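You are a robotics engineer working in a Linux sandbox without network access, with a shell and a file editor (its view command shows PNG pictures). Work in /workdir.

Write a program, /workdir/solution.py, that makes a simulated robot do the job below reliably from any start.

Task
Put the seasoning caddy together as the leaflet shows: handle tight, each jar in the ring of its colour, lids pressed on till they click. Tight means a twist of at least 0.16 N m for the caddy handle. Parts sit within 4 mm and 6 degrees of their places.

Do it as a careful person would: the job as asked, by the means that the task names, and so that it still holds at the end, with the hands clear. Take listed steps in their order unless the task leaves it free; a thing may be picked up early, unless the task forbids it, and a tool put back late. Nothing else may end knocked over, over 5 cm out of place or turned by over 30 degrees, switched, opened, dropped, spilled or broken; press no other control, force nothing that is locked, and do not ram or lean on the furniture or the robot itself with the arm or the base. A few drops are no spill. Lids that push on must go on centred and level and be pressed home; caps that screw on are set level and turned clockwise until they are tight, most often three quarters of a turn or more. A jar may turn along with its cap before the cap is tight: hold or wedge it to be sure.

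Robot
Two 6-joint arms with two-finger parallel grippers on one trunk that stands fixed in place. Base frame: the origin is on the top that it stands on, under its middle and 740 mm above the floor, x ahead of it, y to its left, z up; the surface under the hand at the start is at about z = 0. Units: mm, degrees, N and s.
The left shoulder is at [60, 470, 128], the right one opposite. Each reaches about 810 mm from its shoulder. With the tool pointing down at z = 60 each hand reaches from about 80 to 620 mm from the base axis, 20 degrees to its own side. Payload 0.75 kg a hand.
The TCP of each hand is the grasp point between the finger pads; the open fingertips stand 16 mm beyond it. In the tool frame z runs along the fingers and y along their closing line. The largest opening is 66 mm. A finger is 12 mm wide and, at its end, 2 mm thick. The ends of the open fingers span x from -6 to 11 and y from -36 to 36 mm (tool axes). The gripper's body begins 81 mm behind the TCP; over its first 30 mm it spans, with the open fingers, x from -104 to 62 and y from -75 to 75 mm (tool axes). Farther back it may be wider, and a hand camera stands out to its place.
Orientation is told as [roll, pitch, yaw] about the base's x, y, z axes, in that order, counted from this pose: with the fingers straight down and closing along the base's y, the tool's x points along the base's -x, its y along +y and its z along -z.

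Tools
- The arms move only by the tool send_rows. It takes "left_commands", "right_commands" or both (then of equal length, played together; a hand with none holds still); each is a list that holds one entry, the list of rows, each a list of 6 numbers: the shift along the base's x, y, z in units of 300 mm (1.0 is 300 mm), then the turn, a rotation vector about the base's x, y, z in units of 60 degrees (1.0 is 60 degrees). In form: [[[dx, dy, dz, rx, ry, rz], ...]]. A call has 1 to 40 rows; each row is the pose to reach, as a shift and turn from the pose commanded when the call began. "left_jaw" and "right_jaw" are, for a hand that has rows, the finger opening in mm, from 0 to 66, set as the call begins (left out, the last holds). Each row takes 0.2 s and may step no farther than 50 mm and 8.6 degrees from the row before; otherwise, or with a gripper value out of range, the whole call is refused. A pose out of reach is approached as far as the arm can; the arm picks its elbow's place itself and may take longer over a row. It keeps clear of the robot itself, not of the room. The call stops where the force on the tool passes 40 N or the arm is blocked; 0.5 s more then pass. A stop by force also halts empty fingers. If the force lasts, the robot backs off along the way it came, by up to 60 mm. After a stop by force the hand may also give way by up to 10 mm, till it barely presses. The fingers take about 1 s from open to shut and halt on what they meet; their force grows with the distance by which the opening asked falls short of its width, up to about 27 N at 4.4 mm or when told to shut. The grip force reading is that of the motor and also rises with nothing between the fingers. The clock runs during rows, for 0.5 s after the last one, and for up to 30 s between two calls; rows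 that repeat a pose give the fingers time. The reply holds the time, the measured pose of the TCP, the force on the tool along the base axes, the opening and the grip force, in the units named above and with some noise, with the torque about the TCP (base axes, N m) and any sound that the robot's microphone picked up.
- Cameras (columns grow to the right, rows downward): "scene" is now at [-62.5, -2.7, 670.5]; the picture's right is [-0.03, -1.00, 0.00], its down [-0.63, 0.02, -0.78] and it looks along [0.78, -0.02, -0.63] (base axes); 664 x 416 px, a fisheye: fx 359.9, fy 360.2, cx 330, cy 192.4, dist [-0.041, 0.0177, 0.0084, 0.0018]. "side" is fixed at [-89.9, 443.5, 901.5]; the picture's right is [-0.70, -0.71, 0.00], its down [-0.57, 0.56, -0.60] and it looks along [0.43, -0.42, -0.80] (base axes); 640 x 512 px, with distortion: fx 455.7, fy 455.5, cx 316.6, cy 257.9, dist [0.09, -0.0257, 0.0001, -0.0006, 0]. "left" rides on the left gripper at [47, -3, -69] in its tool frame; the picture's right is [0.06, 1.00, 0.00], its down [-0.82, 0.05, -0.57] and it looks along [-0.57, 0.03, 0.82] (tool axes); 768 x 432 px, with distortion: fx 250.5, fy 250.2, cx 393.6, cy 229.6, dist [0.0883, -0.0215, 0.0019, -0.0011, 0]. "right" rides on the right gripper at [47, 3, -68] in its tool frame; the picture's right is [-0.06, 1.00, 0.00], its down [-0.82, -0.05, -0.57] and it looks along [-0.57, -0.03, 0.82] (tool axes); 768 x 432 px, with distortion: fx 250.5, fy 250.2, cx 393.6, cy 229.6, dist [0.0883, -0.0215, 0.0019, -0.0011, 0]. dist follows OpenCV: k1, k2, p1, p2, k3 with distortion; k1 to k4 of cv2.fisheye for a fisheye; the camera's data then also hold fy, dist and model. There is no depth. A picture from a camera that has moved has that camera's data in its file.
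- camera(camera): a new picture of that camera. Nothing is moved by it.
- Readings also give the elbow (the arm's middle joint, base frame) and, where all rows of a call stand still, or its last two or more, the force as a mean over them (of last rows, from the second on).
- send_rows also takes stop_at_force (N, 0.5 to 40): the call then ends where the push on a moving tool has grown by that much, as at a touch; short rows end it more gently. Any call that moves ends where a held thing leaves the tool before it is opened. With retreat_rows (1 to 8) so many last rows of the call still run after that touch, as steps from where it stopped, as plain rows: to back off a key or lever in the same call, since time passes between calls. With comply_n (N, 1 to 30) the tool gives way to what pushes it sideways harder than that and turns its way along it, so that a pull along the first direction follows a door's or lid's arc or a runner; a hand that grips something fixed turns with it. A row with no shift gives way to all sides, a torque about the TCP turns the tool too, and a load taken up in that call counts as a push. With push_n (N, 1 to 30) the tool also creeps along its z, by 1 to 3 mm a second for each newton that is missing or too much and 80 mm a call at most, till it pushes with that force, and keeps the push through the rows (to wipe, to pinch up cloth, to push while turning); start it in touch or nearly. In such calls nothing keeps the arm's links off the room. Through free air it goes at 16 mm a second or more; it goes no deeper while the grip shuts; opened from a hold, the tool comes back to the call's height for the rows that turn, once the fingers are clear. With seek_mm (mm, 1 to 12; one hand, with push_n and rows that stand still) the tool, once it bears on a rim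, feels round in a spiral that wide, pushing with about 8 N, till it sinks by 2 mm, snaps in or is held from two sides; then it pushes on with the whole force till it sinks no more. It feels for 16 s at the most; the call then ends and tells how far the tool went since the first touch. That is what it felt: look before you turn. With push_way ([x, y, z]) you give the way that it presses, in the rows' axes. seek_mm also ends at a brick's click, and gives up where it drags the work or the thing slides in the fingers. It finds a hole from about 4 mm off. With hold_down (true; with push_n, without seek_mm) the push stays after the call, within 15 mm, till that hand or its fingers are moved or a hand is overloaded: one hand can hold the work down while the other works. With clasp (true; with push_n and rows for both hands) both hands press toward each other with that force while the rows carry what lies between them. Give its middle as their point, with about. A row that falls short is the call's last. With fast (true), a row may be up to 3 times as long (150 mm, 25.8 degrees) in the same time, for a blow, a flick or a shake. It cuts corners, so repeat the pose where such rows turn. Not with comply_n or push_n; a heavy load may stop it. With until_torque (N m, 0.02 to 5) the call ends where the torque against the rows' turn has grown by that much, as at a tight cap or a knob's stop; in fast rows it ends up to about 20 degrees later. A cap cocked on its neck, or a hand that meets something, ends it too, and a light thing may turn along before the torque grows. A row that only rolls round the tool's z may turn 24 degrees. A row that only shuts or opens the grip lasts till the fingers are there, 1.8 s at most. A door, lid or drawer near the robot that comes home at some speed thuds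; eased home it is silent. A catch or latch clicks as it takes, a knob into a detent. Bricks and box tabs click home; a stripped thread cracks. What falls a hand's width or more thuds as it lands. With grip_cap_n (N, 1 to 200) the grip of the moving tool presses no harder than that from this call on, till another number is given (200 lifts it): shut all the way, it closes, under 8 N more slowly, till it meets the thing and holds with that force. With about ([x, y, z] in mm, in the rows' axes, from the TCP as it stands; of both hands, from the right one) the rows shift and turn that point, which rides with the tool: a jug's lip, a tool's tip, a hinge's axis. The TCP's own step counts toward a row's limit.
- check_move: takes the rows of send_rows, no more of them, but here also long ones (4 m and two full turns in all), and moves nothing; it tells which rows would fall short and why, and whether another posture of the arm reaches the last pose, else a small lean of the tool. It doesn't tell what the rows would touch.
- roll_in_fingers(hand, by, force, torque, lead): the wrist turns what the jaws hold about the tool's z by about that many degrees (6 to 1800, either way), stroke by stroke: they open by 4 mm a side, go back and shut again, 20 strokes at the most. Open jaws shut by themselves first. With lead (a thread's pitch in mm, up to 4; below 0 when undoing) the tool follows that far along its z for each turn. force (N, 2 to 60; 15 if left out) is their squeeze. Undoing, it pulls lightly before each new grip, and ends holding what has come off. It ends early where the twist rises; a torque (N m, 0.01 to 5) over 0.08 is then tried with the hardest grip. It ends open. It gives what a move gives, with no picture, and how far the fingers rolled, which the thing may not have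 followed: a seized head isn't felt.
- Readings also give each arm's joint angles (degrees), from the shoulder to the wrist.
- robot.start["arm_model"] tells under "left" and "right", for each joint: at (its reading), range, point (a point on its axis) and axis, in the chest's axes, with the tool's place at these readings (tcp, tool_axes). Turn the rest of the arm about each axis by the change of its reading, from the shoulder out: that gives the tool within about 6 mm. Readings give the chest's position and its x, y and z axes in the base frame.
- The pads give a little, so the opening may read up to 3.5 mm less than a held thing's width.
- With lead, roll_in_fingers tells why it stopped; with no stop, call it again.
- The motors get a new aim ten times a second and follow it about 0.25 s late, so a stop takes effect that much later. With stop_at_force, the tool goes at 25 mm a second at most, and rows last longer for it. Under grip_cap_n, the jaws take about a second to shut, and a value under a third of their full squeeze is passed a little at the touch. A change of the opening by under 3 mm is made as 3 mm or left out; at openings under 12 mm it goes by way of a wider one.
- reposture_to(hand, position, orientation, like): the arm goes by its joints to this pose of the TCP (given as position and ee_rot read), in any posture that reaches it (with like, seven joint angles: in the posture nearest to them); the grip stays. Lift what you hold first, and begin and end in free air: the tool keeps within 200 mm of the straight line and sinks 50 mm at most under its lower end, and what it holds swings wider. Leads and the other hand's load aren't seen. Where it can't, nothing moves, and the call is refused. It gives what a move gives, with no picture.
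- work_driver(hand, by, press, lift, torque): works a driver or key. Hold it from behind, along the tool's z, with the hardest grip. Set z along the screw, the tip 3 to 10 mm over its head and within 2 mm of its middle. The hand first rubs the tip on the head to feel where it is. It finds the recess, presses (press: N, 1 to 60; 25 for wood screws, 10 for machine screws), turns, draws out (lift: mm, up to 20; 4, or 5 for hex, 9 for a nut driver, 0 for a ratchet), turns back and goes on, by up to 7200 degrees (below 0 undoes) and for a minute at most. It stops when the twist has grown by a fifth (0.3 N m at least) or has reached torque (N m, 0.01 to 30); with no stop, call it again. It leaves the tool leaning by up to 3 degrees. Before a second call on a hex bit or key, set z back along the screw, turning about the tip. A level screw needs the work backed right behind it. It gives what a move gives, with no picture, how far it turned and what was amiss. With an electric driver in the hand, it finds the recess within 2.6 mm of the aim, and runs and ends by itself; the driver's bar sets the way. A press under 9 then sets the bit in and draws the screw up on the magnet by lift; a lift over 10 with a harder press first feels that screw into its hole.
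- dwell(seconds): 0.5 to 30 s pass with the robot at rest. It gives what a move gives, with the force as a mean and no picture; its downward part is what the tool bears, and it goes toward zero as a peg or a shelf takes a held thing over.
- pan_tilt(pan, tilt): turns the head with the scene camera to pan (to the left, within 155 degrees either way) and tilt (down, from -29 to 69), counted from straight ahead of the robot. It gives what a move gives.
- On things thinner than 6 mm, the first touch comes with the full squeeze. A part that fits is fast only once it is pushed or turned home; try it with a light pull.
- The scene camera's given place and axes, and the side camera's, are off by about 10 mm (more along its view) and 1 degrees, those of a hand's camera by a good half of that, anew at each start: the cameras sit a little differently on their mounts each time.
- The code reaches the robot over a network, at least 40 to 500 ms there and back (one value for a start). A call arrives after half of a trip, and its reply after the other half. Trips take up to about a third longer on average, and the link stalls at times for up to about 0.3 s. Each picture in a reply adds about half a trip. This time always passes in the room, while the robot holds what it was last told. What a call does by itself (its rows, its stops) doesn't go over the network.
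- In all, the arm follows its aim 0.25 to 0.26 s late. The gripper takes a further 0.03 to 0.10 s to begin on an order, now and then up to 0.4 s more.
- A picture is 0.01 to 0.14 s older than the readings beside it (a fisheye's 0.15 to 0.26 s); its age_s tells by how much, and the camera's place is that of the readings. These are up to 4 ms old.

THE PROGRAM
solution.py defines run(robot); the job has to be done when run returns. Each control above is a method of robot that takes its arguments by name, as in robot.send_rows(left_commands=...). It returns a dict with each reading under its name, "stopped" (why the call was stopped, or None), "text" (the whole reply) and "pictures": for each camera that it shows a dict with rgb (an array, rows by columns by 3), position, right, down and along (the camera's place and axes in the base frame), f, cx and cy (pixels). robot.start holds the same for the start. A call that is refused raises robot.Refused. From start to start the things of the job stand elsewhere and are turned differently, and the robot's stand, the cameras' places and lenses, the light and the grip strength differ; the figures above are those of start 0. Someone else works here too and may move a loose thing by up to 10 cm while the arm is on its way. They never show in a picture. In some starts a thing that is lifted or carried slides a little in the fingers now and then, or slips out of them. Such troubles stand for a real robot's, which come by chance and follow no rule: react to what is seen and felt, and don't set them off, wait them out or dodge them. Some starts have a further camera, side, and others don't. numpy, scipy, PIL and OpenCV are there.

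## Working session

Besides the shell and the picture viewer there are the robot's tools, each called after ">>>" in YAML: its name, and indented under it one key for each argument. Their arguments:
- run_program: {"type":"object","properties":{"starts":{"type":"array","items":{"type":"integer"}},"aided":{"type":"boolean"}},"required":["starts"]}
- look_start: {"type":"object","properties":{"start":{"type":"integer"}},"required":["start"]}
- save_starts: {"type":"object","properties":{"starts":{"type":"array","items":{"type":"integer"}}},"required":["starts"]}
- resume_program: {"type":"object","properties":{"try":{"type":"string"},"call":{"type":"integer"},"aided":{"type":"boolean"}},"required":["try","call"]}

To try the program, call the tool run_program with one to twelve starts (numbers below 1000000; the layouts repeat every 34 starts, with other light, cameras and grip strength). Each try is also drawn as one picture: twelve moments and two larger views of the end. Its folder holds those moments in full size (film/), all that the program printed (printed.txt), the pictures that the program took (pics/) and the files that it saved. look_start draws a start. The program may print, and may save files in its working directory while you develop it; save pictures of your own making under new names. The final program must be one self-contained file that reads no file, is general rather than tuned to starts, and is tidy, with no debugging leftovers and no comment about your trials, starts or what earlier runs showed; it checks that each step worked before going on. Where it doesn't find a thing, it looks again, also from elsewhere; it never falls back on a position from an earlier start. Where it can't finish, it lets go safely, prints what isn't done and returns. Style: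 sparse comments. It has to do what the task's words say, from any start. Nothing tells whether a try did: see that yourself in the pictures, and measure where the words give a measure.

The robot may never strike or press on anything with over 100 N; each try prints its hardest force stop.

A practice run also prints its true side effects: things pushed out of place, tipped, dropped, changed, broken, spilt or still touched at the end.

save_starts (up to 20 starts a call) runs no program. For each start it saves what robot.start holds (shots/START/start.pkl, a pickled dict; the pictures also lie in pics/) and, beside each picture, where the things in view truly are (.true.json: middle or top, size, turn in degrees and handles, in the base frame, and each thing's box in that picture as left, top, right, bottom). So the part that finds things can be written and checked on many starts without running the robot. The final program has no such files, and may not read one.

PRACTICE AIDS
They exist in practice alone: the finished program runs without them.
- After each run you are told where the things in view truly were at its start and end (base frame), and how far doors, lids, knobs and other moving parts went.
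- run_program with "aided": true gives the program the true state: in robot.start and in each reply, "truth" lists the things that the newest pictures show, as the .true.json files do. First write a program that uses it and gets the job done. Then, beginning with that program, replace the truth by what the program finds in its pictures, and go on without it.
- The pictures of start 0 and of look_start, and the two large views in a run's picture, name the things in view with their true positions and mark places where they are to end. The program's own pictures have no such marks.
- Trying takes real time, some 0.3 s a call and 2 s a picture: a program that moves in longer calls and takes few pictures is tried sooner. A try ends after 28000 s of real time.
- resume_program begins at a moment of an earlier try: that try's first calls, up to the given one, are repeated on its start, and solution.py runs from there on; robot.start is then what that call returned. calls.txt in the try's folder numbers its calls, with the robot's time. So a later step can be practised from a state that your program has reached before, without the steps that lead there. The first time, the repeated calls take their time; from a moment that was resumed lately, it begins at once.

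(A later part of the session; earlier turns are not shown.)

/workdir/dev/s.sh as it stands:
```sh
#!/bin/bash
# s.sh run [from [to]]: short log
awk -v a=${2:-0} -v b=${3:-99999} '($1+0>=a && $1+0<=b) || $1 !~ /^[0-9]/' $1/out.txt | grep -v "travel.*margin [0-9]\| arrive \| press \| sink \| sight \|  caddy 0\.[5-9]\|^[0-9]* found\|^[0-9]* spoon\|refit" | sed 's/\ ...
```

```bash
cd /workdir && W=190 dev/s.sh runs/036_start106 388 438 | cut -c1-200; grep 'found jar' runs/036_start106/out.txt; python3 dev/mix.py 036_start106:438s,036_start106:509s,036_start102:482s,036_start102:514s 2>&1 | tail -3; cat dev/mix.py
```

```text
390 plan jar [359 -310 42] 0.02 right hold 2 cost 1.16 0.00 0.00 to [330 70.2 17.5] 0.00 True
393 spot jar 0.69 [0.4 -0.9 0.4 0 0 0] T[-6.5 -3 -0.6] tilt 0/0
398 closed 51.60 [0 0.1 0.5 -0.1 0.2 0]
399 bent right [326 68 130] 13.18 [0 0.4 0]
402 load 51.30 0.42 144 [0.2 0.4 -0.9 0.3 -1.2 0.8] 0.43 143 [0.1 0.3 -1 -0.9 -0.6 3.4] T[-4.8 -2.1 1.3] tilt 1/0
412 probe [0 0] [-1.1 1.4 -30.1]
416 spot jar 0.60 [-0.9 1.1 0 0 0 0] T[-4.7 -3 -0.1] tilt 0/0
416 DONE jar [-0.9 1.1 0] 757.60 806.60
416 plan jar [425 -436 34.4] 17.88 right hold 3 cost 0.41 0.02 0.00 to [326 -13.9 17.9] 0.00 True
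418 spot jar 0.47 [6.3 -4.5 0.1 -0.4 -0.2 -1] T[-0.5 -5.1 -4.5] tilt 18/19
422 closed 53.20 [-0.1 0.7 0.6 -0.3 0 0.4]
425 load 53.20 0.20 145 [0.2 -0.7 -0.2 0.4 -0.3 0.5] 0.27 181 [-2.6 0.1 13 -4.1 1.4 -0.1] alt T[-6.1 -1 -18.2] tilt 4/12
434 probe [0 0] [-1.3 3.5 -21.7]
438 spot jar 0.37 [-0.5 -7.6 0.1 0 0 0] T[-5.5 -15.7 -13.3] tilt 0/44
438 plan jar [447 -74.3 36] 12.03 right hold 3 cost 0.19 0.02 0.00 to [246 73.8 17.5] 0.00 True
90 found jar white 0.82 [354 -223 42.5] 0.04
90 found jar orange 0.64 [359 -310 42.0] 0.02
90 found jar red 0.60 [447 -74.3 36.0] 12.03
90 found jar green 0.54 [425 -436 34.4] 17.88
    r,ns=a.split(':')
    ^^^^
ValueError: too many values to unpack (expected 2)
import sys,cv2,glob,numpy as np
ims=[]
for a in sys.argv[1:]:
    r,ns=a.split(':')
    for n in ns.split(','):
        tag=''.join(c for c in n if c.isalpha()); n=int(''.join(c for c in n if c.isdigit()))
        ims+=[cv2.imread(f) for f in sorted(glob.glob(f'/workdir/runs/{r}/ov_{n:04d}_{tag}*'))]
ims=[cv2.resize(i,(330,330),interpolation=cv2.INTER_AREA) for i in ims]
while len(ims)%4: ims.append(0*ims[0])
cv2.imwrite('/workdir/view/a.png',np.vstack([np.hstack(ims[i:i+4]) for i in range(0,len(ims),4)]))
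```

```bash
cd /workdir && cat > dev/mix2.py <<'E'
import sys,cv2,glob,numpy as np
ims=[]
for a in sys.argv[1:]:
    r,ns=a.split(':')
    for n in ns.split(','):
        tag=''.join(c for c in n if c.isalpha()); n=int(''.join(c for c in n if c.isdigit()))
        ims+=[cv2.imread(f) for f in sorted(glob.glob(f'/workdir/runs/{r}/ov_{n:04d}_{tag}*'))]
ims=[cv2.resize(i,(450,450),interpolation=cv2.INTER_AREA) for i in ims]
while len(ims)%3: ims.append(0*ims[0])
cv2.imwrite('/workdir/view/a.png',np.vstack([np.hstack(ims[i:i+3]) for i in range(0,len(ims),3)]))
E
python3 dev/mix2.py 036_start106:418s,425l,438s,509s 036_start102:482s,514s
```

```text
(no output)
```

View /workdir/view/a.png

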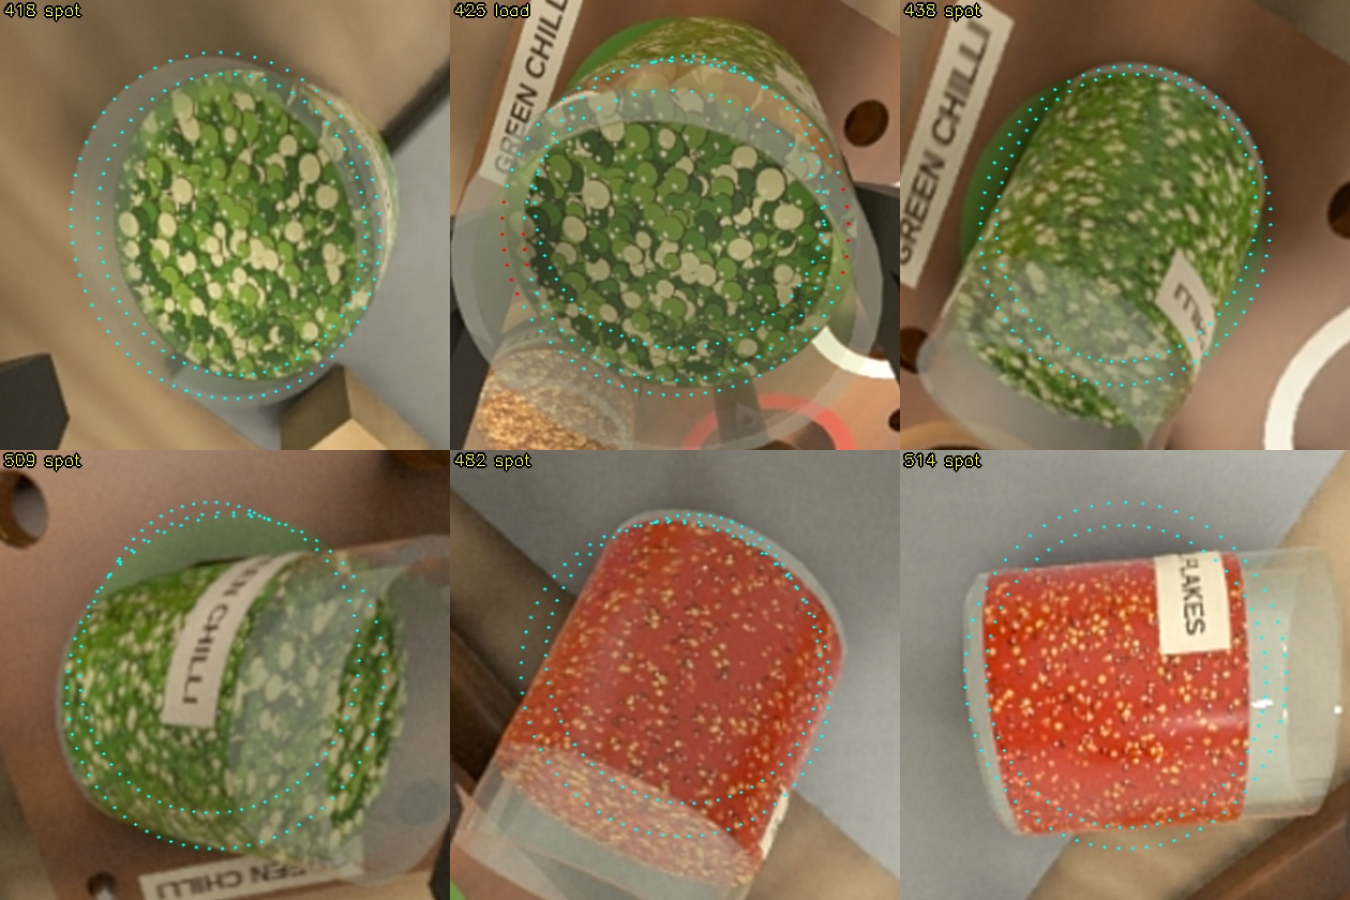

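```bash
cd /workdir && cat src/c_view.py src/h_find.py
```

```text
# ---------------------------------------------------------------- pictures

FINGER_RIM = np.array([(-29, 200, -60), (-29, 7.9, -60), (-1.7, 0.3, 16.5), (8.7, 0, 16.5), (20.6, 30, -46), (22.5, 200, -46)])


def camera_pose(picture):
    R = Rotation.from_matrix(np.c_[picture["right"], picture["down"], picture["along"]]).as_matrix()
    return pose(R, picture["position"])


def sample(image, uv):
    """Interpolated values at pixel places of any shape."""
    spots = np.ascontiguousarray(uv, np.float32).reshape(-1, 2)
    count = len(spots)
    spots = np.concatenate([spots, np.zeros((1024 - count % 1024, 2), np.float32)]).reshape(-1, 1024, 2)
    values = cv2.remap(image, spots, None, cv2.INTER_LINEAR, borderMode=cv2.BORDER_REPLICATE)
    return values.reshape((-1,) + image.shape[2:])[:count].reshape(uv.shape[:-1] + image.shape[2:])


class View:
    """A picture and its camera. A hand camera's pose follows the arm's calibration."""

    def __init__(self, picture, arm=None):
        self.picture, self.arm = picture, arm
        self.stand = camera_pose(picture)
        self.grains = {}
        if arm:
            self.q = backward(shifted(self.stand @ inverse(arm.lens), -arm.shoulder))
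            self.width = arm.width
        self.unmask()

    @property
    def pose(self):
        return self.arm.tool_at(self.q) @ self.arm.mount() if self.arm else self.stand

    def pixels(self, points):
        """Pixel places of points in the camera's frame."""
        p, k = self.picture, self.picture["dist"]
        depth = np.maximum(points[..., 2], 1e-3)
        x, y = points[..., 0] / depth, points[..., 1] / depth
        r2 = x * x + y * y + 1e-12
        if p["model"] == "fisheye":
            t = np.arctan(np.sqrt(r2))
            t2 = np.minimum(t * t, 1.5)
            gain = t * (1 + t2 * (k[0] + t2 * (k[1] + t2 * (k[2] + t2 * k[3])))) / np.sqrt(r2)
            u, v = x * gain, y * gain
        else:
            t2 = np.minimum(r2, 3.2)
            gain = 1 + t2 * (k[0] + t2 * (k[1] + t2 * k[4]))
            near = t2 / r2
            u = x * gain + near * (2 * k[2] * x * y + k[3] * (r2 + 2 * x * x))
            v = y * gain + near * (2 * k[3] * x * y + k[2] * (r2 + 2 * y * y))
        return np.clip(np.stack([p["f"] * u + p["cx"], p["fy"] * v + p["cy"]], -1), -3000, 3000)

    def project(self, points):
        return self.pixels(carry(inverse(self.pose), points))

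    def ground(self, uv, z):
        """Where the rays through these pixels meet a level plane."""
        uv = np.asarray(uv, float)
        rays = np.zeros(uv.shape[:-1] + (3,)) + UP
        for _ in range(12):
            gain = 1 + np.sum(rays[..., :2] ** 2, -1, keepdims=True) * (self.picture["model"] == "fisheye")
            rays[..., :2] += 0.85 * gain * (uv - self.pixels(rays)) / self.picture["f"]
        C = self.pose
        rays = rays @ C[:3, :3].T
        return C[:3, 3] + rays * (z - C[2, 3]) / np.minimum(rays[..., 2:], -1e-3)

    def sees(self, uv):
        rows, columns = self.free.shape
        return self.free[np.clip(uv[..., 1].astype(int), 0, rows - 1), np.clip(uv[..., 0].astype(int), 0, columns - 1)] > 0

    def hide(self, outline, margin=3):
        """Masks a polygon of pixel places."""
        outline = [np.round(outline).astype(np.int32)]
        cv2.fillPoly(self.free, outline, 0)
        cv2.polylines(self.free, outline, True, 0, 2 * margin)

    def hide_thing(self, kind, M):
        local = carry(inverse(self.pose) @ M, kind.skin)
        if (local[:, 2] > 10).any():
            self.hide(cv2.convexHull(self.pixels(local[local[:, 2] > 10]).astype(np.float32))[:, 0])

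    def unmask(self):
        self.free = np.zeros(self.picture["rgb"].shape[:2], np.uint8)
        self.free[4:-4, 4:-4] = 1
        if self.arm:
            rim = np.vstack([np.linspace(a, b, 12) for a, b in zip(FINGER_RIM, FINGER_RIM[1:])]) + [0, self.width / 2, 0]
            for side in (1, -1):
                self.hide(self.pixels(carry(inverse(self.arm.mount()), rim * [1, side, 1])))

    def despeckled(self):
        size = 9 if self.arm else 3
        return cv2.medianBlur(cv2.medianBlur(self.picture["rgb"], size), size)

    @functools.lru_cache(6)
    def image(self, manner=None):
        """The picture, softened; in the manner "smooth" it is rid of speckles."""
        rgb = self.despeckled if manner == "smooth" else self.picture["rgb"]
        return cv2.GaussianBlur(rgb.astype(np.float32), (0, 0), 0.7)

    def grain(self, uv, manner, blur):
        """The way that edges run at these pixels, as the cosine and sine of twice their normal's angle."""
        shrink = 2 if blur > 2 else 1
        if (manner, blur) not in self.grains:
            soft = cv2.GaussianBlur(40 * np.log(self.image(manner) + 25), (0, 0), blur)
            gx, gy = (cv2.Sobel(soft, -1, *way)[::shrink, ::shrink] * (blur + 0.7) / 8 for way in ((1, 0), (0, 1)))
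            xx, xy, yy = (cv2.transform(g, np.ones((1, 3))) for g in (gx * gx, gx * gy, gy * gy))
            self.grains[manner, blur] = (128 + 127 * cv2.merge([xx - yy, 2 * xy]) / (xx + yy + 3)[..., None]).round().astype(np.uint8)
        return (sample(self.grains[manner, blur], uv / shrink).astype(np.float32) - 128) / 127

    def tint(self, points, manner=None):
        """The logarithms of red to green and of green to blue at these points."""
        uv = self.project(points)
        tint = -np.diff(np.log(sample(self.image(manner), uv) + 8))
        return np.where(self.sees(uv)[..., None], tint, np.nan)


def traced(view, T, points, tangents):
    """Pixel places and normals of edge points at pose T in the camera's frame."""
    uv = view.pixels(carry(T, points))
    along = unit(view.pixels(carry(T, points + 0.2 * tangents)) - uv)
    return uv, along[..., ::-1] * [1, -1]


def find_edges(image, uv, normals, reach):
    """For each point, the offset along its normal and the strength of the likeliest edge."""
    steps = np.arange(-reach - 1, reach + 1.01, 0.5)
    spots = uv[:, None] + steps[:, None] * normals[:, None]
    aside = 1.2 * normals[:, None, ::-1] * [1, -1]
    profile = sample(image, np.stack([spots - aside, spots, spots + aside])).mean(0)
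    rise = 40 * norm(profile[:, 2:] - profile[:, :-2]) / (profile.mean((1, 2))[:, None] + 25)
    steps = steps[1:-1]
    peak = (rise[:, 1:-1] >= rise[:, :-2]) & (rise[:, 1:-1] > rise[:, 2:])
    merit = peak * np.sqrt(rise[:, 1:-1]) * np.exp(-(steps[1:-1] / reach) ** 2)
    i, j = np.arange(len(uv)), merit.argmax(1) + 1
    a, b, c = rise[i, j - 1], rise[i, j], rise[i, j + 1]
    return steps[j] + 0.5 * np.clip(0.5 * (a - c) / (a - 2 * b + c - 1e-9), -1, 1), b * (merit.max(1) > 0)


class Fit:
    """The pose of a shape, fitted to the edges in some views. Spread is the prior on its twist in a frame."""

    def __init__(self, shape, M, views, spread, reaches=(5, 3, 2, 1.5), frame=None, prior=None):
        prior, cameras = M if prior is None else prior, [view.pose for view in views]
        A = np.eye(6)
        if frame is not None:
            A[:3, 3:] = np.radians(np.cross(np.eye(3), frame[:3, 3] - M[:3, 3]).T)
            A = np.kron(np.eye(2), frame[:3, :3].T) @ A
        stiffness = A.T @ (A / np.square(spread)[:, None])
        for reach in reaches:
            rows = [self.measure(shape, M, view, C, reach) for view, C in zip(views, cameras)]
            J, offsets, strength = (np.concatenate(part) for part in zip(*rows))
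            step = np.zeros(6)
            for scale in (0.6, 0.4, 0.3, 0.25):
                miss = offsets - J @ step
                weight = np.clip(strength / 2.5 - 0.2, 0, 1) / (1 + (miss / (scale * reach)) ** 2) ** 2 / 0.5 ** 2
                self.information = J.T @ (J * weight[:, None])
                step = np.linalg.solve(self.information + stiffness, J.T @ (weight * offsets) - stiffness @ apart(M, prior))
            M = pose(turn(step[3:]) @ M[:3, :3], M[:3, 3] + step[:3])
        self.pose, self.count, self.support = M, len(miss), np.sum((np.abs(miss) < 0.6) * np.clip(strength - 0.5, 0, 1))
        self.share = self.support / (self.count + 3)

    @staticmethod
    def measure(shape, M, view, C, reach):
        T = inverse(C) @ M
        points, tangents = shape.edges(inverse(T)[:3, 3])
        uv, normals = traced(view, T, points, tangents)
        seen = view.sees(uv) & view.sees(uv + reach * normals) & view.sees(uv - reach * normals)
        points, uv, normals = points[seen], uv[seen], normals[seen]
        pull = np.einsum("anb,nb->na", view.pixels(carry(T, points) + 0.1 * C[:3, None, :3]) - uv, normals) / 0.1
        J = np.c_[pull, np.radians(np.cross(points @ M[:3, :3].T, pull))]
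        return (J,) + find_edges(view.image(shape.manner), uv, normals, reach)


def outline_score(shape, M, shifts, view, blur):
    """How well edges run along the shape's outline at each shift of its pose, and the share in sight."""
    C = view.pose
    T = inverse(C) @ M
    points, tangents = shape.edges(inverse(T)[:3, 3], coarse=True)
    normals = traced(view, T, points, tangents)[1]
    uv = view.pixels((carry(T, points) + (shifts @ C[:3, :3])[:, None]).astype(np.float32))
    nx, ny = normals.T.astype(np.float32)
    grain, seen = view.grain(uv, shape.manner, blur), view.sees(uv)
    return np.mean(seen * (grain[..., 0] * (nx * nx - ny * ny) + grain[..., 1] * 2 * nx * ny), 1), seen.mean(1)


def grid(half, step):
    line = np.arange(-(half // step), half // step + 1) * step
    return np.array([(x, y, 0.0) for x in line for y in line])


def peaks(shape, poses, views, shifts, blur, count):
    """The best scores and poses, no two alike, among these poses, each tried at all shifts."""
    score, seen = np.sum([[outline_score(shape, M, shifts, view, blur) for M in poses] for view in views], 0).swapaxes(0, 1)
    score, best = score / (seen + 0.25), []
    ends = carry(np.array(poses), [(0, 0, 0), (0, 20, 60)])[:, None] + shifts[:, None]
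    for _ in range(count):
        i, j = np.unravel_index(score.argmax(), score.shape)
        best.append((score[i, j], shifted(poses[i], shifts[j])))
        score[norm(ends - ends[i, j]).max(-1) < 2.9] = -9
    return best


def search(shape, poses, views, shifts, blur):
    return peaks(shape, poses, views, shifts, blur, 1)[0]


def stick_alone(view, M):
    """The view in the shades that best tell a stick, which points away from the camera, from what lies around its tip."""
    tip, back = view.project(carry(M, [(0, 0, 0), (0, 0, 25)]))
    rgb, around = cv2.GaussianBlur(view.image(), (0, 0), 0.8), grid(24, 2)[:, :2]
    around = around[(around[:, 1] < 4) & (np.abs(around[:, 0]) < 19) & ((np.abs(around[:, 0]) > 13) | (around[:, 1] < -12))]
    stick = sample(rgb, np.linspace(tip, back, 8)[3:, None] + [(-3, 0), (0, 0), (3, 0)]).reshape(-1, 3)
    ground = sample(rgb, tip + around)
    contrast = stick.mean(0) - ground.mean(0)
    weights = np.linalg.solve(np.cov(stick.T) + np.cov(ground.T) + 2 * np.eye(3), contrast)
    shade = 50 + 150 * np.clip((rgb - ground.mean(0)) @ weights / (contrast @ weights + 1e-6), 0, 1)
    return View(dict(view.picture, rgb=np.dstack([shade] * 3).astype(np.uint8)), view.arm)


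# ---------------------------------------------------------------- finding things in pictures

COLOURS = ("green", "orange", "red", "white")
RING_TINTS = np.array([(-0.32, 0.88), (0.34, 0.55), (0.8, 0.2), (0.02, 0.04)])
FILL_TINTS = np.array([(-0.13, 0.55), (0.3, 0.43), (0.63, 0.34), (0.02, 0.1)])


def lying(heading, z, dip=0.0):
    return pose(spin(2, heading) @ spin(1, 90 - dip), (0, 0, z))


def laid(kind, heading):
    """A spacer or the handle on its side, with its middle over the origin."""
    return lying(heading, *((12, 4) if kind is HANDLE else (8, 0))) @ flat(*-kind.middle)


def rests(kind, spot, things):
    """The ways in which a loose thing may rest near a spot: on the table, on a board or across a board's edge."""
    reach = 90 if kind is HANDLE else kind.high[0] + 14
    levels = np.unique(tops(things, spot + np.vstack([circle(r, 0, gap=8) for r in (reach / 2, reach)])[:, :3]))
    poses, low = [flat(0, 0, z) for z in levels], levels[0]
    if kind is SPACER:
        poses += [lying(a, z + 8) @ flat(0, 0, -13) for a in range(0, 180, 20) for z in levels]
    elif kind is HANDLE:
        slopes = [(z, 5) for z in levels] + [(low, 12), (low + 11, -4)] * (len(levels) > 1)
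        poses += [lying(a, z + 8.5, dip) @ flat(0, 0, -7) for a in range(0, 360, 10) for z, dip in slopes]
    elif len(levels) > 1:
        poses += [pose(spin(2, a) @ spin(1, lean), (0, 0, low + z)) for a in range(0, 360, 45) for lean, z in ((13, 5), (24, 9))]
    return shifted(np.array(poses), spot * [1, 1, 0])


def patch(xs, ys, step):
    return np.array([(x, y, 0.0) for x in np.arange(xs[0], xs[1] + 1, step) for y in np.arange(ys[0], ys[1] + 1, step)])


def shows(view, points, size=14.0):
    """Whether a view shows these points with some room around, from near enough and from above."""
    C = view.pose
    eye, local = C[:3, 3] - points, carry(inverse(C), points)
    around = view.sees(view.pixels(local[..., None, :] + size * np.c_[SIDES, np.zeros(4)])).all(-1)
    return around & (local[..., 2] > 40) & (eye[..., 2] > 0.45 * norm(eye)) & (norm(eye) < 480)


def watchers(views, point, things, count=3):
    """The views that show a point best, among those with a free line of sight."""
    eyes = [(view, view.pose[:3, 3] - point) for view in views if shows(view, point)]
    eyes.sort(key=lambda entry: norm(entry[1]) ** 2 / entry[1][2])
    free = (view for view, eye in eyes if gaps(things, point + unit(eye) * np.arange(14, 170, 7)[:, None], 5.0).min() > 0)
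    return list(itertools.islice(free, count))


def mean_tint(views, points, manner=None):
    tints = np.concatenate([view.tint(points, manner) for view in views])
    tints = tints[~np.isnan(tints[:, 0])]
    return np.median(tints, 0) if len(tints) else np.zeros(2)


def match_colours(tints, known):
    """Which of the known tints each of these is, none of them twice."""
    return min(itertools.permutations(range(len(known)), len(tints)), key=lambda order: np.sum((known[list(order)] - tints) ** 2))


def fill_tint(M, views):
    return mean_tint(views, carry(M, np.vstack([circle(10, z)[:, :3] for z in (25, 40)])), "smooth")


def find_board(kind, poses, views, spots):
    """The score and pose of a large thing, looked for around each of these spots."""
    def nearest(M):
        return sorted(views, key=lambda view: norm(view.pose[:3, 3] - carry(M, kind.middle)))[:4]

    tries = [shifted(np.array(poses), spot) for spot in spots]
    tries = sorted((search(kind.shape, M, nearest(M[0]), grid(40, 5), 2.5) for M in tries), key=lambda t: -t[0])
    score, M = max((search(kind.shape, [pose(spin(2, a) @ M[:3, :3], M[:3, 3]) for a in (-4, -2, 0, 2, 4)], nearest(M), grid(8, 2), 1.2)
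                    for _, M in tries[:4]), key=lambda t: t[0])
    return score, Fit(kind.shape, M, nearest(M), [5, 5, 0.01, 0.01, 0.01, 3], (3, 2, 1.5)).pose


def examine(kind, poses, views, half=8, slack=3.0, guesses=1):
    """The score and pose of a loose thing that may be near one of these poses."""
    poses, level = np.array(poses), kind is not SPOON and np.abs(np.array(poses)[:, 2, 2]).min() > 0.996
    step = np.clip(min(norm(carry(poses[0], kind.skin) - view.pose[:3, 3]).min() for view in views) / 70, 0.8, 2)
    spread = slack * np.array([1, 1, 1, 2, 2, 2] if len(views) > 1 else [1, 1, 0.1, 0.7, 0.7, 2])
    if len(poses) > 30:
        M = search(kind.shape, poses[::5 if len(poses) > 40 else 1], views, grid(half, 4), 2.5)[1]
        poses = poses[poses[:, :3, 2] @ M[:3, 2] > 0.94]

    def settled(M):
        if not level:
            fit = Fit(kind.shape, M, views, spread, (4, 3, 2, 1.5))
            M = fit.pose
        if kind is not SPOON and abs(M[2, 2]) > 0.996:
            M = pose(turn(swing(M[:3, 2], UP * M[2, 2])) @ M[:3, :3], M[:3, 3])
            fit = Fit(kind.shape, M, views, spread * [1, 1, 1, 0.01, 0.01, 1], (4, 3, 2, 1.5)[2 - 2 * level:])
        return fit

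    M = max((settled(M) for _, M in peaks(kind.shape, poses, views, grid(half, step), 2.5, guesses)), key=lambda fit: fit.share).pose
    return likeness(kind, M, views), M


def likeness(kind, M, views):
    """How much the views look like this thing at this pose, by its outline and its colour."""
    score = search(kind.shape, [M], views, np.zeros((1, 3)), 1.2)[0]
    if kind in (SPACER, HANDLE):
        tints = np.concatenate([view.tint(carry(M, circle(4, 10)[:, :3])) for view in views])
        score += 0.3 * np.mean(tints[:, 1] > 0.75) - 0.1
    if kind is JAR:
        inside, around = ([np.log(sample(view.image(), view.project(carry(M, np.vstack(rings)[:, :3]))) + 8) for view in views]
                          for rings in ([circle(14, 45), circle(14, 20)], [circle(60, 25, gap=5)]))
        strangeness = np.mean([np.median(norm(a[:, None] - b).min(1)) for a, b in zip(inside, around)])
        score += 2 * min(strangeness, 0.12) - 0.1
    return score


def vacant(kind, M, things):
    """Whether a thing at this pose keeps out of the others. Rings and holes look like jars and lids, so these must be off the boards."""
    axis = carry(M, np.linspace(4, kind.high[2] - 4, 6)[:, None] * UP)
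    over = [np.abs(carry(inverse(thing.pose), axis)[:, :2]).max(1).min() for thing in things if thing.kind in (PLATE, BASE)]
    others = [thing for thing in things if thing.kind not in (MAT, RACK)]
    return gaps(others, np.maximum(axis + UP, [-1e4, -1e4, 5])).min() > 4 and (kind not in (JAR, LID) or min(over) > 80)


def brass_spots(views, spots):
    """Those of the spots where some views show brass, the plainest first."""
    hits = []
    for view in views:
        points = spots + np.array([8, 16, 24])[:, None, None] * UP
        tint, eye = view.tint(points), view.pose[:3, 3] - spots
        brass = np.clip(tint[..., 1] - 0.8, 0, 0.4) * (np.abs(tint[..., 0] - 0.35) < 0.45)
        valid = (eye[:, 2] > 0.45 * norm(eye)) & (norm(eye) < 450) & (carry(inverse(view.pose), spots)[:, 2] > 40)
        hits.append(np.where(valid[None], brass, np.nan))
    seen = np.sum(~np.isnan(hits), 0)
    strength, found = (np.nansum(hits, 0) / (seen + 1)).max(0), []
    while strength.max() > 0.03 and len(found) < 16:
        found.append(spots[strength.argmax()])
        strength[norm(spots - found[-1]) < 15] = 0
    return found


def hunt(kinds, views, xs, ys, things, least=0.36):
    """Loose things of these kinds within some bounds, the likeliest first. A kind is listed once for each that is wanted."""
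    found, kinds, things, known = [], list(kinds), list(things), len(things)
    for kind in dict.fromkeys(kinds):
        if kind in (SPACER, HANDLE):
            spots = patch(xs, ys, 4)
            spots[:, 2] = np.maximum(tops(things, spots) - MAT_TOP, 0)
            spots = brass_spots(views, spots[gaps([thing for thing in things if thing.kind is not MAT], spots + 28 * UP, 3.0) > 2])
        else:
            near = [(spot, watchers(views, spot + 15 * UP + kind.middle, things)) for spot in patch(xs, ys, 44)]
            tries = [search(kind.shape, [flat(*spot[:2], 5)], best, grid(24, 4), 2.5) for spot, best in near if best]
            spots = []
            for _, M in sorted(tries, key=lambda t: -t[0]):
                if len(spots) < 12 and all(norm(M[:2, 3] - spot[:2]) > 20 for spot in spots) and vacant(kind, M, things):
                    spots.append(M[:3, 3] * [1, 1, 0])
        for spot in spots:
            best = watchers(views, spot + (45 if kind is JAR else 22) * UP, things, 4)
            if best:
                found.append((*examine(kind, rests(kind, spot, things), best), kind, best))
    for score, M, kind, best in sorted(found, key=lambda t: -t[0]):
        if kind in kinds and score > least and vacant(kind, M, things):
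            kinds.remove(kind)
            things.append(Thing(kind, M))
            things[-1].tint = fill_tint(M, best)
            things[-1].score = score  #DBG
    return things[known:]
```

```bash
cd /workdir && cat src/f_room.py src/g_cell.py; sed -n 1,60p src/d_shapes.py; cat dev/rp.py
```

```text
# ---------------------------------------------------------------- room to move

FINGER_BALLS = np.array([(x, y, z, r) for z, y, r, xs in (
    (15.2, 1.3, 1.3, (-0.5, 3.5, 7.5)), (9, 2.7, 2.2, (-2, 3, 8)), (2, 4.5, 3.3, (-3.5, 2.5, 8.5)), (-8, 7.5, 5, (-5.5, 1.5, 8.5)),
    (-20, 11, 8, (-8, 0, 9)), (-35, 15, 12, (-11, 9)), (-52, 19, 16, (-13, 9)), (-70, 23, 20, (-13, 13))) for x in xs])
BODY_BALLS = np.array([(x, y, -98, 21) for x in (-14, 14) for y in (-60, -36, -12, 12, 36, 60)]
                      + [(-84, 0, -115, 38), (-45, 0, -130, 24), (52, 0, -78, 17), (0, 0, -135, 38), (0, 0, -170, 38), (0, 0, -200, 40)])


def hand_balls(width):
    finger = FINGER_BALLS + [0, width / 2, 0, 0]
    return np.vstack([finger, finger * [1, -1, 1, 1], BODY_BALLS])


def gaps(things, centres, most=40.0):
    """The distance of each point from the nearest thing or the table, up to a limit."""
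    least = np.minimum(centres[..., 2], most)
    for thing in things:
        solids = thing.kind.solids
        local = carry(inverse(thing.pose), centres)
        near = ((local > thing.kind.low - most) & (local < thing.kind.high + most)).all(-1)
        if near.any():
            corner = solids[:, 6]
            d = np.abs(local[near][:, None] - solids[:, :3]) - solids[:, 3:6]
            d = np.stack([box_distance(d[..., :2] + corner[:, None]) - corner, d[..., 2]], -1)
            least[near] = np.minimum(least[near], box_distance(d).min(-1))
    return least


def tops(things, points):
    """The height of what lies under these points: the table, a mat or a board."""
    heights = np.zeros(points.shape[:-1])
    for thing in things:
        if thing.kind in (MAT, RACK, BASE, PLATE):
            board = thing.kind.solids[0]
            inside = (np.abs(carry(inverse(thing.pose), points)[..., :2] - board[:2]) < board[3:5]).all(-1)
            heights = np.maximum(heights, inside * round(thing.pose[2, 3] + board[2] + board[5]))
    return heights


def box_distance(d):
    return norm(np.maximum(d, 0)) + np.minimum(d.max(-1), 0)


def foot_room(arm, T, width):
    """How far the hand stays from the zone around the arm's foot, by the robot's own readings."""
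    balls = hand_balls(width)
    centres = np.maximum(carry(forward(arm.joints(T)), balls[:, :3]) + arm.shoulder * UP, [-1e4, -1e4, 40])
    return np.min(gaps([Thing(FOOT_ZONE, np.eye(4))], centres, 60.0) - balls[:, 3], -1)


def clearance(arm, T, balls, things):
    """How far the arm and these balls of the tool's frame stay from the things at each pose, up to 25 mm."""
    q = arm.joints(T)
    upper = spin(2, q[:, 0]) @ spin(1, q[:, 1])
    elbow = arm.shoulder + carry(pose(upper), [(0, 0, UPPER_RISE), (ELBOW_SET, 0, UPPER_RISE)])
    fore = (upper @ spin(1, np.maximum(q[:, 2], 12)))[:, None, :, 2]
    forearm = carry(T, [(0, 0, -WRIST_TO_TCP)]) - fore * np.array([45, 90, 135, 180])[:, None]
    centres = np.concatenate([carry(T, balls[:, :3]), forearm, elbow], 1)
    return np.minimum((gaps(things, centres, 65.0) - np.r_[balls[:, 3], [40] * 4, 18, 35]).min(1), 25)


# ---------------------------------------------------------------- moving about

def bent(path, lack):
    """A path, bent at random away from where it lacks room."""
    dice, now, steps = np.random.default_rng(0), lack(path), np.arange(len(path))
    for _ in range(150):
        if now.max() < 1:
            break
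        at, width = dice.choice(steps, p=now / now.sum()), dice.integers(4, 25)
        bump = np.interp(steps, [max(at - width, -1), at, min(at + width, steps[-1])], [0, 1, 0])
        trial, new = shifted(path, bump[:, None] * dice.normal(0, 4 + now[at] / 2, 3)), now.copy()
        new[bump > 0] = lack(trial[bump > 0])
        if norm(new) < norm(now):
            path, now = trial, new
    return path


class Cell:
    """The arms and the things around them."""

    def __init__(self, robot):
        self.robot = robot
        self.arms = [Arm(robot, "left"), Arm(robot, "right")]
        self.things = [Thing(TRUNK, np.eye(4))] + [Thing(ARM_FOOT, flat(*arm.shoulder[:2])) for arm in self.arms]
        self.floor = 150.0  # hands and loads cross the table above this

    def all_of(self, *kinds):
        return [thing for thing in self.things if thing.kind in kinds]

    def other(self, arm):
        return self.arms[arm is self.arms[0]]

    @staticmethod
    def rest_of(arm):
        return arm.shoulder * [0, 0.87, 0] + [290, 0, 250]

    @staticmethod
    def balls(arm, width):
        if not arm.load:
            return hand_balls(width)
        return np.vstack([hand_balls(width), np.pad(carry(arm.grip, arm.load.kind.skin), ((0, 0), (0, 1)))])

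    def room(self, arm, T, balls, without=()):
        things = [thing for thing in self.things if thing not in without and thing is not arm.load]
        return clearance(arm, T, balls, things + [Thing(IDLE_HAND, flat(*self.rest_of(self.other(arm))))])

    def ways(self, arm, here, goal, balls):
        """Ways from one pose to another, the lowest first, each as a list of legs."""
        hang = max(T[2, 3] - np.min(carry(T, balls[:, :3])[:, 2] - balls[:, 3]) for T in (here, goal))
        step = apart(goal, here)
        if norm(step[:2]) < 30 and norm(step[3:]) < 20:
            yield [straight(here, goal, 20)]
        for rise in (0, 25, 50, 80, 120, 160):
            height = max(here[2, 3], goal[2, 3], self.floor + hang) + rise
            for pull in (0, 70, 140):
                up, over = (arm.within_reach(shifted(T, (height - T[2, 3]) * UP), pull) for T in (here, goal))
                yield [straight(here, up, 28), arm.route(up, over), straight(over, goal, 28)]

    def travel(self, arm, goal, jaw=None):
        """Takes the hand over whatever is in the way to a pose."""
        self.park(self.other(arm))
        arm.parked = False
        ends, balls = np.array([arm.tool, goal]), self.balls(arm, max(arm.width, jaw or 0))
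        end_room, end_slack = np.minimum(self.room(arm, ends, balls), 10), min(arm.slack(ends).min(), 0)

        def lack(path):
            """By how much each pose is too near to something or too far for the arm."""
            away = [norm(path[:, :2, 3] - T[:2, 3]) + norm(apart(path, T)[:, 3:]) for T in ends]
            wanted = np.minimum(np.min(end_room[:, None] - 2.5 + 0.2 * np.array(away), 0), 18)
            return np.maximum(wanted - self.room(arm, path, balls), 0) + 3 * np.maximum(end_slack - 1.5 - arm.slack(path), 0)

        tried = []
        for legs in self.ways(arm, *ends, balls):
            rows = np.concatenate([np.concatenate([leg, leg[-1:][:len(leg) > 1]]) for leg in legs])
            path = np.concatenate([straight(A, B, 12) for A, B in zip([ends[0], *rows], rows)])
            tried.append((norm(lack(path)), path))
            if tried[-1][0] == 0:
                break
        else:
            paths = [bent(path, lack) for _, path in sorted(tried, key=lambda entry: entry[0])[:3]]
            rows = min(paths, key=lambda path: lack(path).max())
            dbg('  bent', arm.side, goal[:3, 3], min(t[0] for t in tried), np.array([lack(path).max() for path in paths]))  #DBG
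            if lack(rows).max() > 10:
                raise Retry("no free way for the hand")
        arm.follow(rows, jaw=jaw)

    def park(self, arm):
        if arm.parked:
            return
        other = self.other(arm)
        other.parked, was = True, other.parked
        options = pose(tool_turn(np.arange(-180, 180, 20)), self.rest_of(arm))
        fit = (arm.slack(options) > 0) & (self.room(arm, options, hand_balls(66)) > 20)
        try:
            self.travel(arm, options[np.argmin(np.abs(arm.joints(options)[:, 5] - np.clip(arm.q[5], -60, 60)) + 1000 * ~fit)])
            arm.parked = True
        finally:
            other.parked = was

    def shoot(self, arm):
        reply = self.robot.camera(camera=arm.side)
        DBG['truth'] = reply.get('truth')  #DBG
        return View(reply["pictures"][arm.side], arm)

    def vantages(self, arm, target, distance, pitches=(-40, -25, -10, 5, 20, 35), rolls=(-20, 0, 20)):
        """Free poses from which the camera has the target above the fingers."""
        R = tool_turn(*np.array(list(itertools.product(range(-180, 180, 15), pitches, rolls)), float).T)
        T = pose(R, target - R @ carry(arm.mount(), distance * unit([0, -0.5, 1])))
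        T = T[(arm.slack(T) > 4) & (T[:, 2, 3] > self.floor + 15)]
        return T[self.room(arm, T, hand_balls(66)) > 20] if len(T) else T

    def look(self, target, distance=260.0, aside=(0, 0), arms=None):
        """A picture of a place, from above it or from some way aside, by the hand that is better placed."""
        best = (np.inf, None, None)
        for arm in arms or self.arms:
            T = self.vantages(arm, target, distance)
            if len(T):
                q = arm.joints(T)
                cost = norm((T @ arm.mount())[:, :2, 3] - target[:2] - aside) / 3 + 0.15 * np.abs(q[:, 5] - arm.q[5]) + 15 * arm.parked
                if cost.min() < best[0]:
                    best = (cost.min(), arm, T[cost.argmin()])
        _, arm, T = best
        if not arm:
            return []
        try:
            self.travel(arm, T, None if arm.load else 66)
        except Retry:
            return []
        return [self.shoot(arm)]


# ---------------------------------------------------------------- shapes

def circle(r, z, x=0.0, y=0.0, gap=2.5):
    count = max(int(2 * np.pi * r / gap), 12)
    a = np.arange(count) * 2 * np.pi / count
    return np.c_[x + r * np.cos(a), y + r * np.sin(a), z + 0 * a, -np.sin(a), np.cos(a), 0 * a]


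def stroke(a, b, gap=2.5):
    a, b = np.array(a, float), np.array(b, float)
    count = max(int(norm(b - a) / gap), 1)
    return np.c_[a + (np.arange(count)[:, None] + 0.5) / count * (b - a), np.tile(unit(b - a), (count, 1))]


def square(half, z, x=0.0, y=0.0):
    corners = half * CORNERS + [x, y]
    return [stroke([*a, z], [*b, z], 6) for a, b in zip(corners, np.roll(corners, 1, 0))]


class Shape:
    manner = None
    sight = np.array([1.0, 2, 4, 7, 11, 16, 22, 30, 40, 52, 66])

    def edges(self, eye, coarse=False):
        """Points and tangents of the edges that show from this eye."""
        lines = self.lines(eye)
        if coarse:
            lines = lines[::len(lines) // 110 + 1]
        ways = unit(eye - lines[:, :3])
        probes = lines[:, None, :3] + ways[:, None] * self.sight[:, None]
        lines = lines[~self.covers(probes).any(1)]
        return lines[:, :3], lines[:, 3:]


class Lathe(Shape):
    """A turned shape: its profile as (radius, height), and the circles that show as edges even off its outline."""

    def __init__(self, profile, rims, at=(0, 0), gap=2.5):
        self.r, self.z = np.array(profile, float).T
        self.at, self.gap = np.r_[at, 0.0], gap
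        self.rims = np.vstack([circle(r, z, *at, gap) for r, z in rims])
        normals = np.c_[np.r_[0, np.diff(self.z), 0], np.r_[-1, -np.diff(self.r), 1]]
        self.bends = [(circle(r, z, *at, gap), r, z, normals[i:i + 2]) for i, (r, z) in enumerate(profile) if (r, z) not in rims]

    def lines(self, eye):
        eye, lines = eye - self.at, [self.rims]
        for ring, r, z, normals in self.bends:
            facing = np.outer((ring[:, :2] - self.at[:2]) @ eye[:2] / r - r, normals[:, 0]) + (eye[2] - z) * normals[:, 1]
            lines.append(ring[facing.prod(1) < 0])
        for r0, r1, z0, z1 in zip(self.r, self.r[1:], self.z, self.z[1:]):
            cosine = (r0 + (eye[2] - z0) * (r1 - r0) / max(z1 - z0, 1e-3)) / (norm(eye[:2]) + 1e-6)
            if z1 - z0 > 0.5 and abs(cosine) < 1:
                gap = self.gap * norm(eye - z0 * UP) / np.sqrt(abs(norm(eye[:2]) ** 2 - r0 ** 2) + 1)
                for a in np.arctan2(eye[1], eye[0]) + np.arccos(cosine) * np.array([1, -1]):
                    way = np.array([np.cos(a), np.sin(a), 0])
                    lines.append(stroke(self.at + r0 * way + z0 * UP, self.at + r1 * way + z1 * UP, gap))
        return np.vstack(lines)

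    def covers(self, points):
        points = points - self.at
import sys,glob; sys.path.insert(0,'/workdir/dev')
from lib import *
import lib
from rec import load
class _R: pass
class Replay:
    """job = state at the last checkpoint <= n; view(n) = picture of call n"""
    def __init__(s,run,n=10**9):
        s.run=run if '/' in run else 'runs/'+run; DBG['robot']=_R()
        s.log={m:(name,k,r) for m,name,k,r in load(s.run,False)}
        s.at(n)
    def at(s,n):
        c=max(m for m in (int(f.split('_')[-1][:-4]) for f in glob.glob(s.run+'/ck_*.pkl')) if m<=n)
        s.job=restore(f'{s.run}/ck_{c}.pkl'); return s.job
    def view(s,n):
        name,k,r=s.log[n]; side=k['camera']; p=dict(r['pictures'][side]); p['rgb']=cv2.imdecode(p['jpg'],1)[...,::-1].copy()
        if side not in('left','right'): return View(p)
        arm=s.job.arms[side=='right']; m=max(m for m in s.log if m<n and side+'_width' in s.log[m][2]); arm.note(s.log[m][2]); DBG['truth']=r.get('truth')
        return View(p,arm)
    def shots(s,a=0,b=10**9): return [n for n,(name,k,r) in s.log.items() if name=='camera' and a<=n<=b]
def sheet(ims,cols=3,S=420):
    ims=[cv2.resize(i,(S,S*i.shape[0]//i.shape[1]),interpolation=cv2.INTER_AREA) for i in ims]
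    while len(ims)%cols: ims.append(0*ims[0])
    cv2.imwrite('/workdir/view/a.png',np.vstack([np.hstack(ims[i:i+cols]) for i in range(0,len(ims),cols)]))
```

```bash
cd /workdir && ls -d runs/0{2[5-9],3}*_start* | wc -l; grep -H 'slipped' runs/0{2[5-9],3}*_start*/out.txt | sed 's/runs\///; s/\/out.txt:/ /' | cut -c1-90; grep -H 'found jar' runs/0{2[5-9],3}*_start*/out.txt | awk '$NF>3' | sed 's/runs\///; s/\/out.txt:/ /'
```

```text
54
025_start1 207 RETRY the plate has slipped out of the fingers
025_start1 739 RETRY the spoon has slipped out of the fingers
025_start12 451 RETRY the jar has slipped out of the fingers
025_start3 155 RETRY the spacer has slipped out of the fingers
025_start3 743 RETRY the spoon has slipped out of the fingers
025_start31 326 RETRY the handle has slipped out of the fingers
026_start1 148 RETRY the spacer has slipped out of the fingers
026_start11 84 RETRY the spacer has slipped out of the fingers
032_start58 179 RETRY the spacer has slipped out of the fingers
032_start58 200 RETRY the spacer has slipped out of the fingers
033_start66 145 RETRY the spacer has slipped out of the fingers
033_start67 494 RETRY the jar has slipped out of the fingers
036_start102 187 RETRY the handle has slipped out of the fingers
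036_start102 447 RETRY the jar has slipped out of the fingers
036_start102 572 RETRY the jar has slipped out of the fingers
025_start4 78 found jar red 0.70 [443 -75.5 38.7] 15.79
025_start4 78 found jar green 0.51 [425 -438 37.8] 18.40
026_start20 73 found jar red 0.65 [458 -219 38.5] 15.34
026_start4 82 found jar red 0.64 [443 -75.3 38.6] 15.89
026_start4 131 found jar green 0.43 [424 -439 37.3] 16.61
029_start10 96 found jar green 0.53 [411 -591 38.3] 15.29
029_start16 84 found jar red 0.59 [445 -233 35.5] 13.18
032_start56 89 found jar red 0.58 [448 -192 34.3] 12.61
032_start59 80 found jar red 0.68 [179 -231 38.4] 13.45
032_start59 80 found jar green 0.46 [397 -496 37.1] 13.75
033_start60 89 found jar green 0.60 [294 -302 39.4] 12.75
033_start63 86 found jar green 0.61 [475 -234 37.9] 14.31
033_start66 90 found jar red 0.69 [237 -269 38.9] 13.22
036_start102 512 found jar red 0.44 [258 -169 37.3] 16.56
036_start102 526 found jar red 0.41 [258 -172 37.4] 12.63
036_start102 563 found jar red 0.46 [260 -172 36.1] 15.38
036_start106 90 found jar red 0.60 [447 -74.3 36.0] 12.03
036_start106 90 found jar green 0.54 [425 -436 34.4] 17.88
```

```bash
cd /workdir && for r in 025_start1 025_start12 025_start3 025_start31 026_start1 026_start11 032_start58 033_start66 033_start67 036_start102; do echo == $r; grep -B4 'slipped' runs/$r/out.txt | grep -E 'plan|left the tool|slipped|closed' | cut -c1-130; done; grep -l 'left the tool' runs/0*/out.txt | wc -l
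```

```text
== 025_start1
204   closed 29.00 [-0.6 0.2 0.5 0 0.1 -0.1]
205 RETRY the hand was stopped: stopped in row 5 (left hand): the held thing left the tool; the commanded pose is now the measured
207 RETRY the plate has slipped out of the fingers
737 RETRY the hand was stopped: stopped in row 2 (right hand): the held thing left the tool; the commanded pose is now the measure
739 RETRY the spoon has slipped out of the fingers
== 025_start12
448   closed 51.20 [1.0 -0.5 0.5 0.1 0.2 0.4]
449 RETRY the hand was stopped: stopped in row 5 (right hand): the held thing left the tool; the commanded pose is now the measure
451 RETRY the jar has slipped out of the fingers
== 025_start3
151   closed 14.40 [0.9 1.1 0.8 -0.1 0.1 -0.4]
153 RETRY the hand was stopped: stopped in row 5 (left hand): the held thing left the tool; the commanded pose is now the measured
155 RETRY the spacer has slipped out of the fingers
741 RETRY the hand was stopped: stopped in row 5 (right hand): the held thing left the tool; the commanded pose is now the measure
743 RETRY the spoon has slipped out of the fingers
== 025_start31
324 RETRY the hand was stopped: stopped in row 3 (left hand): the held thing left the tool; the commanded pose is now the measured
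326 RETRY the handle has slipped out of the fingers
== 026_start1
144   closed 14.50 [0.8 0.6 0.4 -0.1 0.1 -0.1]
146 RETRY the hand was stopped: stopped in row 1 (left hand): the held thing left the tool; the commanded pose is now the measured
148 RETRY the spacer has slipped out of the fingers
== 026_start11
80   closed 14.60 [0.8 -0.3 0.2 0.1 0.1 0.3]
82 RETRY the hand was stopped: stopped in row 5 (left hand): the held thing left the tool; the commanded pose is now the measured 
84 RETRY the spacer has slipped out of the fingers
== 032_start58
176   closed 14.70 [-0.4 1.2 -1.2 -0.4 0.3 -0.1]
177 RETRY the hand was stopped: stopped in row 5 (left hand): the held thing left the tool; the commanded pose is now the measured
179 RETRY the spacer has slipped out of the fingers
196   closed 14.70 [-0.5 -0.2 -0.1 -0.3 0.2 0.1]
198 RETRY the hand was stopped: stopped in row 1 (left hand): the held thing left the tool; the commanded pose is now the measured
200 RETRY the spacer has slipped out of the fingers
== 033_start66
142   closed 14.30 [-0.3 0.6 0.9 -0.1 0 0]
143 RETRY the hand was stopped: stopped in row 5 (left hand): the held thing left the tool; the commanded pose is now the measured
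145 RETRY the spacer has slipped out of the fingers
== 033_start67
490   closed 51.70 [0.8 -0.6 1.5 0.1 0 -0.3]
492 RETRY the hand was stopped: stopped in row 4 (right hand): the held thing left the tool; the commanded pose is now the measure
494 RETRY the jar has slipped out of the fingers
== 036_start102
183   closed 10.80 [-0.1 1.9 1.5 -0.3 -0.1 0]
184 RETRY the hand was stopped: stopped in row 5 (left hand): the held thing left the tool; the commanded pose is now the measured
187 RETRY the handle has slipped out of the fingers
443   closed 51.90 [0.4 0.4 1.9 0.2 0.2 0.2]
445 RETRY the hand was stopped: stopped in row 8 (right hand): the held thing left the tool; the commanded pose is now the measure
447 RETRY the jar has slipped out of the fingers
569   closed 47.10 [4.5 -0.1 -2.8 0.5 0.8 0.3]
570 RETRY the hand was stopped: stopped in row 3 (right hand): the held thing left the tool; the commanded pose is now the measure
572 RETRY the jar has slipped out of the fingers
14
```

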